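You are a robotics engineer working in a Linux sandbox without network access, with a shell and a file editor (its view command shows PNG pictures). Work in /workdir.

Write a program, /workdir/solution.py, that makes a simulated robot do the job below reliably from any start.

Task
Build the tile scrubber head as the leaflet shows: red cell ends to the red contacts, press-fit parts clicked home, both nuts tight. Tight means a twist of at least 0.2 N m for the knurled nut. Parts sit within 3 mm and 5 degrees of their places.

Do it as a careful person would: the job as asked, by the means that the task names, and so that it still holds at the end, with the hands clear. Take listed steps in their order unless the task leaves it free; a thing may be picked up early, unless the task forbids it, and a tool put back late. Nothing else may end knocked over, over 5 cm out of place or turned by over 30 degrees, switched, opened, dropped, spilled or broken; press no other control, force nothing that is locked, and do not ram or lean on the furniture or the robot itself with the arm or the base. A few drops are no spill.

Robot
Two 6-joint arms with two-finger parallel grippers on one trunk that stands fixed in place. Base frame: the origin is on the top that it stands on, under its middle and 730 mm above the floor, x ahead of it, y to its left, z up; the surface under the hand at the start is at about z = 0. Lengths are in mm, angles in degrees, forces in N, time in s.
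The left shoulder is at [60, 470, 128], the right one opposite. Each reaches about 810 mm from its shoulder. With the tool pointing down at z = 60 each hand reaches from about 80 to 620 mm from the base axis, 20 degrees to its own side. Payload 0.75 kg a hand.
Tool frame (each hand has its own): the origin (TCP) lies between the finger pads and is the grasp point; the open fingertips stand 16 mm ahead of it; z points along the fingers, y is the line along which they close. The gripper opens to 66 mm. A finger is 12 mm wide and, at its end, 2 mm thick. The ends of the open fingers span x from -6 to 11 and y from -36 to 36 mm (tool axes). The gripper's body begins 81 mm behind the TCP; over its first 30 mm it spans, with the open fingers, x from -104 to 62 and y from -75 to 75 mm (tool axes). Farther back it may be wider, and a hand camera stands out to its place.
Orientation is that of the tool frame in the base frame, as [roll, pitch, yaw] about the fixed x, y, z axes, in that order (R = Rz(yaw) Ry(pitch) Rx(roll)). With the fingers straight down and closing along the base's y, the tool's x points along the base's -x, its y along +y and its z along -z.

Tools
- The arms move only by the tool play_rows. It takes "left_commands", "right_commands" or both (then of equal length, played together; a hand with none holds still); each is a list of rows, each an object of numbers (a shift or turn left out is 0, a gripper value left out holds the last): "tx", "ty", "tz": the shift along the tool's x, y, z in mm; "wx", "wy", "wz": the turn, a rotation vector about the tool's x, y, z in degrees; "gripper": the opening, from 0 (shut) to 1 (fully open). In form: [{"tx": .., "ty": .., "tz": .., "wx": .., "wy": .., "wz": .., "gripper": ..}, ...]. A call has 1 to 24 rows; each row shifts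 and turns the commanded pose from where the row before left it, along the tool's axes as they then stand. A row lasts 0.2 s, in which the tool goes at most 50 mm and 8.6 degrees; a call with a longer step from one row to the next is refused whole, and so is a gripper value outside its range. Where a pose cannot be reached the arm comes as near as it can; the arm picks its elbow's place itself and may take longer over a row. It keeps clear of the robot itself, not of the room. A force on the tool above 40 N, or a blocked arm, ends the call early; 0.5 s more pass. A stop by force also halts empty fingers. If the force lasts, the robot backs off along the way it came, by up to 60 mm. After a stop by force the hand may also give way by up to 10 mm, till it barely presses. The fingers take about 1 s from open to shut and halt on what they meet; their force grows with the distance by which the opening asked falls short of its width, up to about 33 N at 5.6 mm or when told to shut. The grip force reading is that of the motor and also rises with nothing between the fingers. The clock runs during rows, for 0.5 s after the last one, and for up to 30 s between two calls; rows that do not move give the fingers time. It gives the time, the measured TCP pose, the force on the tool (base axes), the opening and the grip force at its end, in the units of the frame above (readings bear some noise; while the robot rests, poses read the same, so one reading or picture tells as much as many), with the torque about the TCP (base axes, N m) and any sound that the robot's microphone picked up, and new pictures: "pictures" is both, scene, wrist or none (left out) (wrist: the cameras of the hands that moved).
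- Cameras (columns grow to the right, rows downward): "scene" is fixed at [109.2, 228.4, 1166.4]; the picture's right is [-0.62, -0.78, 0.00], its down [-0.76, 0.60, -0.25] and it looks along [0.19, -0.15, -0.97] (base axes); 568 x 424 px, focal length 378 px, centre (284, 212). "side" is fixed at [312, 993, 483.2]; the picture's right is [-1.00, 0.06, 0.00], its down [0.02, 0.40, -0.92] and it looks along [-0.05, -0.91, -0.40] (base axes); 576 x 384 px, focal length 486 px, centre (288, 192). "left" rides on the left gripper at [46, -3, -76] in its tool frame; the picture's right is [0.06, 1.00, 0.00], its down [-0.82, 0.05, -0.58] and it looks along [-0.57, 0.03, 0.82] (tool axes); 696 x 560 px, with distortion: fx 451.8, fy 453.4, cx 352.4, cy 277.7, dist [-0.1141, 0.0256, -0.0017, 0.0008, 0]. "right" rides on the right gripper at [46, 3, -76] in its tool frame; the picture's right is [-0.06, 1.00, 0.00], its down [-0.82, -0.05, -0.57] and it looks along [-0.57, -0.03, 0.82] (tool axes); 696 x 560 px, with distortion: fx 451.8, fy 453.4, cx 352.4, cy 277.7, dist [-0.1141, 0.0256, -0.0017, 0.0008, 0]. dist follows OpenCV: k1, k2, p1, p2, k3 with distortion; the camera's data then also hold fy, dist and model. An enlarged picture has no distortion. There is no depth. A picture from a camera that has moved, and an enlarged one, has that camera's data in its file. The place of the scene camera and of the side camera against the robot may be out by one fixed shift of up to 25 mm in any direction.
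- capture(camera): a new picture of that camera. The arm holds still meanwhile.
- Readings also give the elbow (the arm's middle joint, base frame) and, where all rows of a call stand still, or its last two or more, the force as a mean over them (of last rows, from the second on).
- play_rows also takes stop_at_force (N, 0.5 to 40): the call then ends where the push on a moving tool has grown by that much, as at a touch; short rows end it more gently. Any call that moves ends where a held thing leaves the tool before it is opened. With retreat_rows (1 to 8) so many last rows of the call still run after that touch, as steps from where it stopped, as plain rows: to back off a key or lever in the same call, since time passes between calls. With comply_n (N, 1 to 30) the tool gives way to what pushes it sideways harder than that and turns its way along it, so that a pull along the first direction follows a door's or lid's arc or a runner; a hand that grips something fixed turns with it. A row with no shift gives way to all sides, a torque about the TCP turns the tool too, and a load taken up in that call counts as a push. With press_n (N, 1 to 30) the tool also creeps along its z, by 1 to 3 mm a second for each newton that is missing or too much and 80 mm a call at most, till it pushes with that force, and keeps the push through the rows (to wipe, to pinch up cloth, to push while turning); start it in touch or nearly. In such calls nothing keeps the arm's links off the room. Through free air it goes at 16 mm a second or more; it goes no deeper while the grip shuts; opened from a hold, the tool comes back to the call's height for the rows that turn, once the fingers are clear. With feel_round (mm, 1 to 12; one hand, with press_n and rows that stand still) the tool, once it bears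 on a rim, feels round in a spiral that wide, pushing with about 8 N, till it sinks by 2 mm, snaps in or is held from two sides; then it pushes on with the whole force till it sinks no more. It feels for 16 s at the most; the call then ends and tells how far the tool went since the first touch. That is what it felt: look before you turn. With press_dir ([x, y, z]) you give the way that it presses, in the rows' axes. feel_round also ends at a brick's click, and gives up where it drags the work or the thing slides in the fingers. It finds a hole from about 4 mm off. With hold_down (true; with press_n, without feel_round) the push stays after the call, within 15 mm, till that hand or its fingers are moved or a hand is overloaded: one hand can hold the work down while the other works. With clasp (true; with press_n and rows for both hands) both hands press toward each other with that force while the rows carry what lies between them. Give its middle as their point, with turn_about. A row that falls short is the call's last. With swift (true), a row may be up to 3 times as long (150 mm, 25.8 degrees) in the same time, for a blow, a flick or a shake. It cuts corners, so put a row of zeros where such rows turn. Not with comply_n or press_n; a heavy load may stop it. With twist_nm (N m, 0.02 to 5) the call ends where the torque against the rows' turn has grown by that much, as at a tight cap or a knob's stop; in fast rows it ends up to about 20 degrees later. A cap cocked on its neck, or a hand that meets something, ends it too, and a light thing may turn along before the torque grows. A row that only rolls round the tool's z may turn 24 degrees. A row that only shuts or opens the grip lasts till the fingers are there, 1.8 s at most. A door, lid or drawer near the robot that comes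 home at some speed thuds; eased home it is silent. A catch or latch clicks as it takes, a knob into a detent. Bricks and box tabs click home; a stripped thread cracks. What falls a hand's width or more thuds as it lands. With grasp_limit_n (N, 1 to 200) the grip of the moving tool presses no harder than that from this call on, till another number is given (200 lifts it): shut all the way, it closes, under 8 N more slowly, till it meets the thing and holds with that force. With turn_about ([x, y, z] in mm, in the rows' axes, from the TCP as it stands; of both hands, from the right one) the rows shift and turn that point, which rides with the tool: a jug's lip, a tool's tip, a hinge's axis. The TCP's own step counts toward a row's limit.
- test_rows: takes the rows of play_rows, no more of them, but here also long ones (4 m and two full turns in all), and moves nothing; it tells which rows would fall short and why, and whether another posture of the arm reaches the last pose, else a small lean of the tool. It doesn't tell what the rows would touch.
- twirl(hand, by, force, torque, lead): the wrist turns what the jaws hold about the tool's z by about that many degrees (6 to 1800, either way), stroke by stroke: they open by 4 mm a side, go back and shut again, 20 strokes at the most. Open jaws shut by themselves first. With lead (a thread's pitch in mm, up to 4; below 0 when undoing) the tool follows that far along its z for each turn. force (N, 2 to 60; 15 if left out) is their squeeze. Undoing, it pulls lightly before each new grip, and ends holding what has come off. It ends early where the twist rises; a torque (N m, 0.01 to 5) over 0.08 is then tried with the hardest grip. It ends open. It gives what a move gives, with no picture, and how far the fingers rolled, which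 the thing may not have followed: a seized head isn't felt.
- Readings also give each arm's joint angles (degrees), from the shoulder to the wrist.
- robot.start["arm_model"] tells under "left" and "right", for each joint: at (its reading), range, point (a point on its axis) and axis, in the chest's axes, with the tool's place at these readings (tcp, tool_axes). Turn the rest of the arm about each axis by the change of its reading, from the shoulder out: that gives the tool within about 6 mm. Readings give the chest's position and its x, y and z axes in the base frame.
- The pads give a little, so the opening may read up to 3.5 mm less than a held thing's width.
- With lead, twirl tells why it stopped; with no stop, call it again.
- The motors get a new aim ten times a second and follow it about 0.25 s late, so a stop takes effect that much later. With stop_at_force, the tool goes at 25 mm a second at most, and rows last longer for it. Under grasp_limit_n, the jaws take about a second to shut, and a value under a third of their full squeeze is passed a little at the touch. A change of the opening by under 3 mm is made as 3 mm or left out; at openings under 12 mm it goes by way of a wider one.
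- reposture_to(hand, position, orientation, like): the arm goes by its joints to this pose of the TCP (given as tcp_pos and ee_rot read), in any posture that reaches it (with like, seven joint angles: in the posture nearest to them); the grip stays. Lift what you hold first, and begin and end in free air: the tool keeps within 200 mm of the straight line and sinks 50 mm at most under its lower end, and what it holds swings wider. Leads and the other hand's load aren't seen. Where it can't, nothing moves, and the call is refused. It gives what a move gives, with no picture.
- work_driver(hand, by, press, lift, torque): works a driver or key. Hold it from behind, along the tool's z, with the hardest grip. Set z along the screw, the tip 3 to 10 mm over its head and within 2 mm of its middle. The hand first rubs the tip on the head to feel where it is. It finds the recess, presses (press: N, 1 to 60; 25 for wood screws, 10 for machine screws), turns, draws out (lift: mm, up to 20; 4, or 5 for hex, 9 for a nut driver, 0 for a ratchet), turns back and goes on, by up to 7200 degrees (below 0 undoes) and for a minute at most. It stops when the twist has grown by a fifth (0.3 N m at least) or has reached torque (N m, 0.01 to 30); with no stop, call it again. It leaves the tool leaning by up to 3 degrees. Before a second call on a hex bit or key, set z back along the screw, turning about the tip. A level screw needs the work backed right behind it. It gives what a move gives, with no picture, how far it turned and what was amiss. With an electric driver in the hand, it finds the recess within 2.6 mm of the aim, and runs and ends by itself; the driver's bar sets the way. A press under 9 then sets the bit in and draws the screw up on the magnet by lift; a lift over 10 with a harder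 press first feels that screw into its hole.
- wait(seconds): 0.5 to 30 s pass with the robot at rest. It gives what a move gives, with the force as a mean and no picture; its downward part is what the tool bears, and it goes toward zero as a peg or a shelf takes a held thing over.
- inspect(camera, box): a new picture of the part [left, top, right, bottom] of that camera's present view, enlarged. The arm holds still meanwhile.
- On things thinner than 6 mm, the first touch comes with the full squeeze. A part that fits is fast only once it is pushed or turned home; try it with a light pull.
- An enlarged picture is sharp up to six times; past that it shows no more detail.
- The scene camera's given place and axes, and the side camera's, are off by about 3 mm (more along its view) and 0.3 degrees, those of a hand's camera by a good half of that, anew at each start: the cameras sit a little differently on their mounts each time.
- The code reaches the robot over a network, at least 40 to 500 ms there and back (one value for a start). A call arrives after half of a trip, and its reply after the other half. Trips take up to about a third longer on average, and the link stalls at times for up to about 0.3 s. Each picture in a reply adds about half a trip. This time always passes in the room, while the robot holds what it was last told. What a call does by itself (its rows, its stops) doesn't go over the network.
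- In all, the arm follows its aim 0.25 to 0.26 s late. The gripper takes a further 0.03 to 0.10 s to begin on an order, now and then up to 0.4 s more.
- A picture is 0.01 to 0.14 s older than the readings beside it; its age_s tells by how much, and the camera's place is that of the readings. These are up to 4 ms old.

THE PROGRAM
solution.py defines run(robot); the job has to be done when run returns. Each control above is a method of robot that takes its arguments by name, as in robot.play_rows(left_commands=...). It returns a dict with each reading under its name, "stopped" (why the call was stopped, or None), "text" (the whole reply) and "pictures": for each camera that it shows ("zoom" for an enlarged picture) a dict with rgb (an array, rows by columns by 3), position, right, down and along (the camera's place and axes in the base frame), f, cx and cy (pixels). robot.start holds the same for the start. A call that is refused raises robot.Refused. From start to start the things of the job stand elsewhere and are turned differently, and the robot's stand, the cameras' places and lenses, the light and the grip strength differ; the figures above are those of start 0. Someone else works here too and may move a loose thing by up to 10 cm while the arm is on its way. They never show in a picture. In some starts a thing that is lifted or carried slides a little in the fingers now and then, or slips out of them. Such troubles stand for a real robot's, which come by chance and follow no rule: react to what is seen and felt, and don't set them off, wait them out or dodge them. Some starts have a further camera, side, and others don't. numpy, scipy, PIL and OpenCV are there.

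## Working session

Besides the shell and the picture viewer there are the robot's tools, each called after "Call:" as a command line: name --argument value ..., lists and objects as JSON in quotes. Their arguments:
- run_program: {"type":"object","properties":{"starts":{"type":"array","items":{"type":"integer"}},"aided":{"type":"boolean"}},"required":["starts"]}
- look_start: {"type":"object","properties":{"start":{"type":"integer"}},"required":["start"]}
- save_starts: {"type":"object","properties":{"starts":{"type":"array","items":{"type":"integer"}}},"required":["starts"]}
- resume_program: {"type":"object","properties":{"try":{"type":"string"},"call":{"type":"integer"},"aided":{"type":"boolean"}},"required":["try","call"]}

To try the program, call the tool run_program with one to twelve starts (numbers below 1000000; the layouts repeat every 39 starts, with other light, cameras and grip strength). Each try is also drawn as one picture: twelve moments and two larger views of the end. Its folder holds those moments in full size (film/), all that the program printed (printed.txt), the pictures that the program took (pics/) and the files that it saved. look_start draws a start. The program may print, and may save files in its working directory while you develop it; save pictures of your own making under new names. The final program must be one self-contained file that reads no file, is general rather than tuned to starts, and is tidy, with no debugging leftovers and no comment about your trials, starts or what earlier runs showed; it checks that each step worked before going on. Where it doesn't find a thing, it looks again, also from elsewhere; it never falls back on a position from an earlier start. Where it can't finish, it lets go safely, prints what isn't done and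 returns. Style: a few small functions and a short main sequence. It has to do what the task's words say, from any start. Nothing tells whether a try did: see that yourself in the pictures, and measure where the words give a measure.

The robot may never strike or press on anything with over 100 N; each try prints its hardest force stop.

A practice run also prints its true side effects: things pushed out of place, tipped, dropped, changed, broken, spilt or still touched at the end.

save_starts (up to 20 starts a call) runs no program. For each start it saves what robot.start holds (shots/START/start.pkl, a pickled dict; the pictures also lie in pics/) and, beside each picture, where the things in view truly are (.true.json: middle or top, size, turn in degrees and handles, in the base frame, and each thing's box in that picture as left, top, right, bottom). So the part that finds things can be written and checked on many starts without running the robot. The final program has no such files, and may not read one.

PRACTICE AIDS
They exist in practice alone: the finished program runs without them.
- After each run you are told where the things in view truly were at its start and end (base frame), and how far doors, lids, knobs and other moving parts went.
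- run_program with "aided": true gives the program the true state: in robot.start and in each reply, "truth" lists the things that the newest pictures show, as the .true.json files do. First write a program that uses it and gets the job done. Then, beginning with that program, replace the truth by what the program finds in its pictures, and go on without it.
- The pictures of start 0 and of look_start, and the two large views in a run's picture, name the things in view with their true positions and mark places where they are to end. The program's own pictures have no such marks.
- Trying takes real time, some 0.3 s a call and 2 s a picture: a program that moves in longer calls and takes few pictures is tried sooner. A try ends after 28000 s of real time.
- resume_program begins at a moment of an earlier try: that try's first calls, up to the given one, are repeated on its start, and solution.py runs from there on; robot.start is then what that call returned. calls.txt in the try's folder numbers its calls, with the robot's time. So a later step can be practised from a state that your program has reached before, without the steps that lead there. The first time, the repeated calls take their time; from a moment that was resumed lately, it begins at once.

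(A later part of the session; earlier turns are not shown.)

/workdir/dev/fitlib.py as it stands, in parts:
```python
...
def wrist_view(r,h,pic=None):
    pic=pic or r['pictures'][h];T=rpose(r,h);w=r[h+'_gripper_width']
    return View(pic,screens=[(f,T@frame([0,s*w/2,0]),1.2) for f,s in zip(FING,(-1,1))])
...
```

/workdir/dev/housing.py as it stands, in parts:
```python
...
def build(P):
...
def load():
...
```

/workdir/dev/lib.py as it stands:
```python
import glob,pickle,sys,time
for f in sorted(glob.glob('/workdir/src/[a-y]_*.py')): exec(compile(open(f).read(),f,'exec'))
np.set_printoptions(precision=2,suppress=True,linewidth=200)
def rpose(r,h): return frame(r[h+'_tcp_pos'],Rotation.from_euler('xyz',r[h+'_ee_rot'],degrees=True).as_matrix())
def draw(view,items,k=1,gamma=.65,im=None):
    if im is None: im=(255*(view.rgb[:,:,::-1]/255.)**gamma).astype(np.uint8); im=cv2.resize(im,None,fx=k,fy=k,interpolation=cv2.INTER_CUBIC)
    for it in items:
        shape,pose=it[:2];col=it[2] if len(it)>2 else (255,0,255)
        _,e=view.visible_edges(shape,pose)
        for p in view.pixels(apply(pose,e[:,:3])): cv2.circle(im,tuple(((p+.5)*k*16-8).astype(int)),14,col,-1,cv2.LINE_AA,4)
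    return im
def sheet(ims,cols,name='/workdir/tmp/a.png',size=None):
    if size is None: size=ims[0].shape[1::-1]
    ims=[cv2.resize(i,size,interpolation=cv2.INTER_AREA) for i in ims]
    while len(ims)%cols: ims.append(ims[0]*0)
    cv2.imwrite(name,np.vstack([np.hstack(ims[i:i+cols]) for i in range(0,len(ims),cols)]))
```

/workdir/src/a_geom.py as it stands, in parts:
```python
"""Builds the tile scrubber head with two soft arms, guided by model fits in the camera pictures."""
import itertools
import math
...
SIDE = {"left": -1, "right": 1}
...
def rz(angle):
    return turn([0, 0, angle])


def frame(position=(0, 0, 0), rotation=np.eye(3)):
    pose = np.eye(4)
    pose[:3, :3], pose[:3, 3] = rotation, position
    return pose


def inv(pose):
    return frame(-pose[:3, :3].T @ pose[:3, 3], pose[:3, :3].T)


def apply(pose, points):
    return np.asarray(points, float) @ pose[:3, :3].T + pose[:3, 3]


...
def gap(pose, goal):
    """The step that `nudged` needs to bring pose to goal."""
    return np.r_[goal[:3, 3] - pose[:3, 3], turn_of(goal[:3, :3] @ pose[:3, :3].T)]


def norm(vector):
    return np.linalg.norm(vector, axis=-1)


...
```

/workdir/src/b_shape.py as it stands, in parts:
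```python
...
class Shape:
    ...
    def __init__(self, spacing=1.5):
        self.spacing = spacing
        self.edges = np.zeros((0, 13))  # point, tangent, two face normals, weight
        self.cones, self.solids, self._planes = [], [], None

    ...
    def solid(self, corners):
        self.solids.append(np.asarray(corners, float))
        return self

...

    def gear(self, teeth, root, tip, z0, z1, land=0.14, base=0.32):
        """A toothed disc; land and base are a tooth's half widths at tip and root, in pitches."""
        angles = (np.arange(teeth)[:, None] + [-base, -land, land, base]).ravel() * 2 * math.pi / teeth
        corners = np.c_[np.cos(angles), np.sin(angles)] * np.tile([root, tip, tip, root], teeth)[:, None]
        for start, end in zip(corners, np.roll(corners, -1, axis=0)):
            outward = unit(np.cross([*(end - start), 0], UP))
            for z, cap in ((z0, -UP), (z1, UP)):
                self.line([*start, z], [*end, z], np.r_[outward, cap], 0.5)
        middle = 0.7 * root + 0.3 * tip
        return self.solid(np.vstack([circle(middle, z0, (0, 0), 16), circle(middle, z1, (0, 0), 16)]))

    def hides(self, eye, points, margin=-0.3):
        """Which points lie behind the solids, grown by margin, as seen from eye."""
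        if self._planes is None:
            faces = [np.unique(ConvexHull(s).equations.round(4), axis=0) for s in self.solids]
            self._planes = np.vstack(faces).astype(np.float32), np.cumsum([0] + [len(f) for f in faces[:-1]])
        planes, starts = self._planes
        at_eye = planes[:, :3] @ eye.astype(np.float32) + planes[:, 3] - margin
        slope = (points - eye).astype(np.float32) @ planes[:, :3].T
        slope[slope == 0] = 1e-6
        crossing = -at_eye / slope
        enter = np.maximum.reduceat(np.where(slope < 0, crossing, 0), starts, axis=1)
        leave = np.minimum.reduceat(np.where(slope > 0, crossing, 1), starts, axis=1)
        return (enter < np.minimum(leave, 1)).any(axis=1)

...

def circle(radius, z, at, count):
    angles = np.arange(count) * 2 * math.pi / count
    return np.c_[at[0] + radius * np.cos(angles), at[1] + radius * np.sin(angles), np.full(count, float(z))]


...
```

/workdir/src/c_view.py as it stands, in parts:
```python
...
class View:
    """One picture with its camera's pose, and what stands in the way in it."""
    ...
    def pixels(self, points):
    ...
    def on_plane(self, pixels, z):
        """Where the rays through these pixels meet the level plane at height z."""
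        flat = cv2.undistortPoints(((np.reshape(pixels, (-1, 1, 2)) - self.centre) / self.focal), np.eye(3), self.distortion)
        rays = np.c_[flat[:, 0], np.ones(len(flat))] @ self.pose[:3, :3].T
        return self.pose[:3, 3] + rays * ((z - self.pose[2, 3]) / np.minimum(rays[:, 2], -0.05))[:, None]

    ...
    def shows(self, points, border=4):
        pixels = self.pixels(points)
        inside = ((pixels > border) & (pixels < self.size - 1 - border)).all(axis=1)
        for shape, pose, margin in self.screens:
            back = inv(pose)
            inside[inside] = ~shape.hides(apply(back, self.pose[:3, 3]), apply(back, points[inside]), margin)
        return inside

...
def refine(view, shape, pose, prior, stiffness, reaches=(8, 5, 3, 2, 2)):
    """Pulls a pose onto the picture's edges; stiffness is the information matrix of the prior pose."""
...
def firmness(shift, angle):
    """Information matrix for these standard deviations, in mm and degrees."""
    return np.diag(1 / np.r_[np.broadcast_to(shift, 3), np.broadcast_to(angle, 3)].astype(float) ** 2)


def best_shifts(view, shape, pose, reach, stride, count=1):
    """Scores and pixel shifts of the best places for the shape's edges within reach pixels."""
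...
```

View /workdir/tmp/a.png

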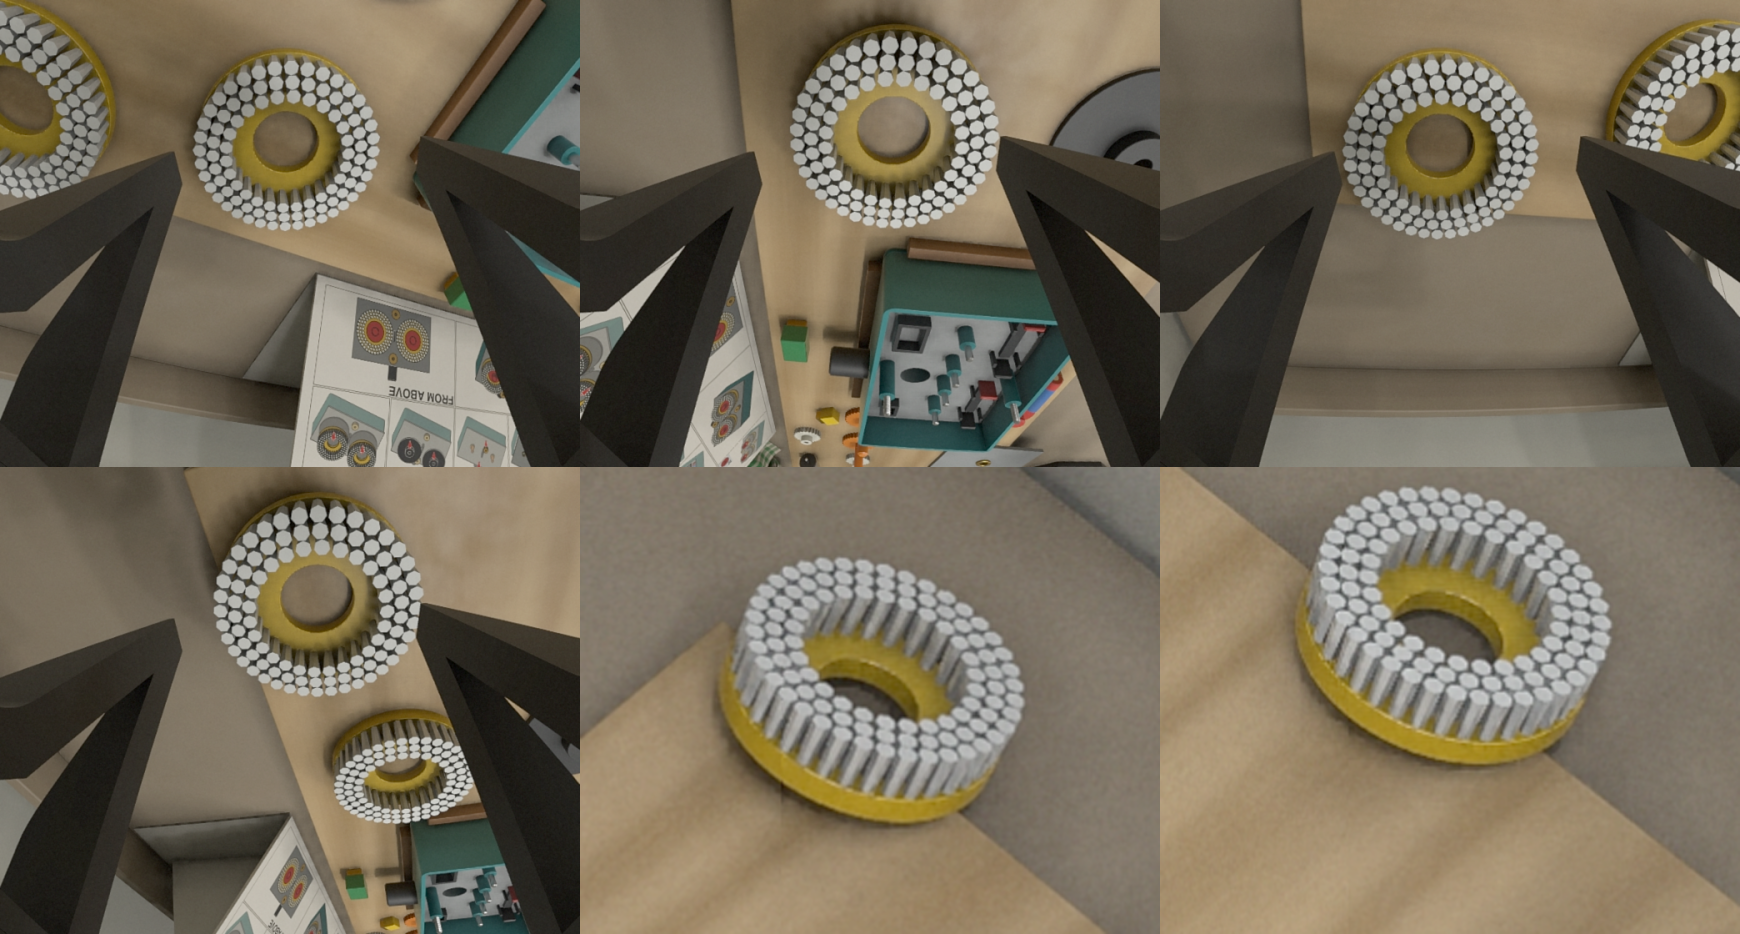

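```bash
cd /workdir; python3 - <<'E'
s=open('src/b_shape.py').read()
s=s.replace('''    def gear(self, teeth''','''    def hoop(self, inner, outer, z0, z1):
        """The solids of a round wall."""
        for angle in range(0, 360, 30):
            self.solid([rz(angle + more) @ [r, 0, z] for more in (0, 30) for r in (inner * 1.035, outer) for z in (z0, z1)])
        return self

    def gear(self, teeth''')
s=s.replace('''    def hides(self, eye, points, margin=-0.3):
        """Which points lie behind the solids, grown by margin, as seen from eye."""
        if self._planes is None:
            faces = [np.unique(ConvexHull(s).equations.round(4), axis=0) for s in self.solids]
            self._planes = np.vstack(faces).astype(np.float32), np.cumsum([0] + [len(f) for f in faces[:-1]])
        planes, starts = self._planes
''','''    @functools.cached_property
    def planes(self):
        """The faces of all solids, and the index at which each solid's faces start."""
        faces = [np.unique(ConvexHull(solid).equations.round(4), axis=0) for solid in self.solids]
        return np.vstack(faces).astype(np.float32), np.cumsum([0] + [len(f) for f in faces[:-1]])

    def depth_of(self, points):
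        """How deep each point lies in the solids; negative outside."""
        planes, starts = self.planes
        return -np.maximum.reduceat(points @ planes[:, :3].T + planes[:, 3], starts, axis=-1).min(axis=-1)

    def hides(self, eye, points, margin=-0.3):
        """Which points lie behind the solids, grown by margin, as seen from eye."""
        planes, starts = self.planes
''')
s=s.replace("self.cones, self.solids, self._planes = [], [], None","self.cones, self.solids = [], []")
s=s.replace('''def circle(radius''','''class Group:
    """Several placed shapes that are fitted as one."""

    def __init__(self, pieces):
        self.pieces = pieces

    def hides(self, eye, points, margin=-0.3):
        hidden = np.zeros(len(points), bool)
        for shape, pose in self.pieces:
            back = inv(pose)
            hidden[~hidden] = shape.hides(apply(back, eye), apply(back, points[~hidden]), margin)
        return hidden

    def candidates(self, eye):
        found = [(shape.candidates(apply(inv(pose), eye)), pose) for shape, pose in self.pieces]
        return np.vstack([np.c_[apply(pose, e[:, :3]), e[:, 3:6] @ pose[:3, :3].T, e[:, 6]] for e, pose in found])


def circle(radius''')
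open('src/b_shape.py','w').write(s)
s=open('src/a_geom.py').read()
s=s.replace("import itertools","import functools\nimport itertools")
open('src/a_geom.py','w').write(s)
E
cat > tmp/reg.py <<'E'
exec(open('/workdir/dev/housing.py').read().split("def load")[0])
P,_=pickle.load(open('/workdir/tmp/hp2.pkl','rb'));HS=build(P)
lay=pickle.load(open('/workdir/tmp/layouts.pkl','rb'))
import collections
st=collections.defaultdict(list)
for s in range(10):
    L=pickle.load(open(f'/workdir/runs/010_start{s}/log.pkl','rb'))
    v=View(L['mosaic']);H=frame([*lay[s][:2],17])
    c=best_shifts(v,HS,H,48,3,2)
    p=H.copy();p[:3,3]=v.on_plane(v.pixels(H[:3,3])+c[0][1],17)[0]
    f=refine(v,HS,p,p,firmness(25,(.3,.3,3)),(6,4,3,2,2,2))
    v.pose=H@inv(f.pose)@v.pose
    g=np.array([[x,y,0] for x in range(-160,160,8) for y in range(-450,450,8)])+H[:3,3]
    px=v.pixels(g[v.shows(g)]).astype(int);board=np.median(v.tones[px[:,1],px[:,0]],0)
    print(s,round(f.score,2),gap(H,f.pose),board)
    T=v.tones-board
    def grab(name,c,r):
        u=v.pixels(np.array(c,float));k=r*1.4;yy,xx=np.mgrid[-int(k):int(k)+1,-int(k):int(k)+1];m=xx**2+yy**2<=k*k
        X=(u[0]+xx[m]).astype(int);Y=(u[1]+yy[m]).astype(int)
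        if X.min()>0 and Y.min()>0 and X.max()<T.shape[1] and Y.max()<T.shape[0] and v.rgb[Y,X].min()>0: st[name].append(T[Y,X])
    for t in L['start']['truth']: grab(t['name'],t['centre'],.42*min(t['size'][:2]))
    grab('table',H[:3,3]+[-225,0,-17],25);grab('table2',H[:3,3]+[-20,490,-17],20);grab('board',H[:3,3]+[-140,-130,0],8);grab('board',H[:3,3]+[0,150,0],8)
    grab('rim',H[:3,3]+[72,50,54],1);grab('deck',H[:3,3]+[20,-80,22],8)
for k in st:
    a=np.vstack(st[k]);print('%-15s'%k,*[np.percentile(a[:,i],[2,15,50,85,98]) for i in range(3)])
E
python3 tmp/reg.py
```

```text
0 0.81 [-2.4   1.39 -1.28 -0.04 -0.2   0.01] [4.6  0.27 0.48]
1 0.77 [ 0.76  2.83 -2.96  0.02 -0.18  0.02] [4.72 0.22 0.39]
2 0.78 [-8.36  8.6   9.83 -0.17  0.11 -0.33] [4.63 0.18 0.34]
3 0.81 [ 2.12 -1.09 -5.14 -0.05 -0.13  0.03] [4.69 0.14 0.36]
4 0.79 [ 3.02 17.84  1.48  0.24 -0.46 -0.06] [4.7  0.27 0.45]
5 0.78 [-5.36 -1.15  4.77 -0.05 -0.2   0.08] [4.81 0.19 0.36]
6 0.8 [ 4.48 -1.74  4.98  0.03 -0.31 -0.05] [4.69 0.22 0.43]
7 0.79 [-4.35  8.2   7.81  0.07 -0.05 -0.06] [4.7  0.12 0.28]
8 0.76 [11.17 -7.75  9.92 -0.44 -0.53  0.35] [4.76 0.21 0.39]
9 0.79 [11.14  6.13  1.42  0.16 -0.68  0.25] [4.64 0.25 0.44]
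sole plate      [-0.65  0.    0.07  0.11  0.16] [-0.26 -0.25 -0.24 -0.23  0.02] [-0.44 -0.43 -0.42 -0.4   0.28]
idler gear      [-0.42  0.12  0.36  0.44  0.51] [-0.21 -0.2  -0.19 -0.18 -0.09] [-0.33 -0.32 -0.31 -0.27 -0.17]
drive gear      [-0.61 -0.42 -0.2  -0.13 -0.08] [-0.07  0.52  0.54  0.58  0.68] [-0.16  0.64  0.74  0.94  1.25]
driving disc    [-1.19 -0.79 -0.68 -0.52 -0.42] [-0.26 -0.24 -0.23 -0.21 -0.1 ] [-0.44 -0.43 -0.41 -0.38 -0.21]
motor           [-1.12 -0.76 -0.32  0.12  0.8 ] [-0.24 -0.22 -0.18 -0.05  0.01] [-0.44 -0.4  -0.31 -0.11  0.02]
control module  [-0.8  -0.71 -0.44 -0.4  -0.26] [-1.22 -1.16 -1.05 -0.42  0.01] [-0.3  -0.28 -0.24 -0.    0.16]
fuse            [-0.57 -0.5  -0.12  0.03  0.2 ] [0.01 0.02 0.03 0.1  0.13] [0.15 0.63 0.96 1.28 1.35]
battery cell    [-0.25 -0.19 -0.06  0.22  0.4 ] [-0.78 -0.75 -0.62 -0.42 -0.24] [-1.16 -1.13 -1.01 -0.77 -0.55]
brush lock      [-0.91 -0.52 -0.42 -0.35 -0.16] [0.39 1.   1.09 1.14 1.39] [0.07 0.19 0.24 0.27 0.41]
table           [0.06 0.1  0.12 0.15 0.2 ] [-0.12 -0.11 -0.1  -0.09 -0.08] [-0.24 -0.22 -0.21 -0.19 -0.18]
table2          [-0.24 -0.2  -0.17 -0.14 -0.11] [-0.1  -0.09 -0.08 -0.07 -0.06] [-0.2  -0.19 -0.17 -0.14 -0.13]
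board           [-0.2  -0.02  0.02  0.15  0.24] [-0.01  0.    0.02  0.04  0.1 ] [-0.04  0.01  0.03  0.05  0.75]
rim             [-0.22 -0.21 -0.19 -0.18 -0.17] [-1.1  -1.08 -1.03 -0.87 -0.8 ] [-0.8  -0.79 -0.76 -0.67 -0.61]
deck            [-0.01  0.02  0.05  0.08  0.09] [-0.27 -0.26 -0.25 -0.24 -0.22] [-0.45 -0.44 -0.43 -0.4  -0.39]
brush ring      [-0.65 -0.4  -0.19  0.44  0.54] [-0.24 -0.23 -0.11  0.04  0.09] [-0.4  -0.39 -0.15  0.82  0.99]
knurled nut     [-0.84 -0.16 -0.03 -0.    0.06] [0.02 0.06 0.07 0.09 0.22] [0.09 0.5  0.73 0.76 0.84]
```

```bash
cd /workdir; cat > tmp/bt.py <<'E'
exec(open('/workdir/dev/fitlib.py').read())
lay=pickle.load(open('/workdir/tmp/layouts.pkl','rb'))
for s in (0,1,2,7):
    L=pickle.load(open(f'/workdir/runs/006_start{s}/log.pkl','rb'));out={'left':[],'right':[]}
    g=np.array([[x,y,0] for x in range(-160,160,8) for y in range(-450,450,8) if abs(y)>140 or abs(x)>95])+[*lay[s][:2],17]
    for x in L:
        for h in SIDE:
            if x[0] in (h,'start') and h in x[2]['pictures']:
                v=wrist_view(x[2],h);px=v.pixels(g[v.shows(g)&((g-v.pose[:3,3])@v.pose[:3,2]>50)]).astype(int);t=v.tones[px[:,1],px[:,0]]
                m=np.median(t,0);k=norm((t-m)[:,1:])<.08;out[h].append(np.r_[np.median(t[k],0),k.mean()])
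    for h in out: print(s,h,'\n',np.array(out[h]).T)
E
python3 tmp/bt.py
```

```text
0 left 
 [[4.57 4.56 4.58]
 [0.28 0.29 0.27]
 [0.5  0.52 0.49]
 [0.66 0.63 0.34]]
0 right 
 [[4.52 4.7  4.71 4.66 4.61 4.59 4.68 4.57 4.7 ]
 [0.24 0.23 0.23 0.25 0.24 0.24 0.2  0.24 0.21]
 [0.47 0.45 0.44 0.48 0.47 0.47 0.38 0.45 0.39]
 [0.53 0.26 0.42 0.4  0.58 0.51 0.17 0.45 0.27]]
1 left 
 [[4.71 4.6  4.7  4.6  4.73 4.69 4.69 4.55 4.84 4.66 4.65 4.65 4.7 ]
 [0.16 0.16 0.16 0.17 0.13 0.17 0.15 0.17 0.12 0.17 0.16 0.16 0.17]
 [0.35 0.34 0.35 0.37 0.29 0.36 0.33 0.37 0.25 0.36 0.34 0.34 0.36]
 [0.6  0.68 0.58 0.75 0.12 0.49 0.64 0.66 0.13 0.73 0.53 0.78 0.54]]
1 right 
 [[4.7 ]
 [0.18]
 [0.38]
 [0.59]]
2 left 
 [[ 4.35  4.46  4.56  4.38  4.5   4.48  4.58  4.52  4.34  4.53  4.5   4.44  4.46]
 [ 0.23  0.22  0.19  0.23  0.23  0.22  0.23  0.22  0.21 -0.23  0.21  0.23  0.23]
 [ 0.42  0.42  0.35  0.43  0.43  0.42  0.43  0.42  0.38 -0.09  0.39  0.42  0.42]
 [ 0.38  0.34  0.26  0.78  0.73  0.84  0.89  0.49  0.82  0.01  0.59  0.84  0.68]]
2 right 
 [[4.51]
 [0.25]
 [0.43]
 [0.31]]
7 left 
 [[ 4.61  4.63  4.88  4.62  4.68  4.73  4.83  4.57  4.46  4.88  4.62  4.56  4.65]
 [ 0.19  0.19  0.14  0.18  0.19  0.19  0.18  0.16  0.16 -0.03  0.17  0.19  0.19]
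 [ 0.36  0.36  0.24  0.32  0.35  0.37  0.34  0.3   0.28  0.01  0.32  0.36  0.35]
 [ 0.78  0.71  0.09  0.88  0.66  0.51  0.57  0.12  0.62  0.03  0.73  0.76  0.72]]
7 right 
 [[4.52]
 [0.15]
 [0.36]
 [0.48]]
```

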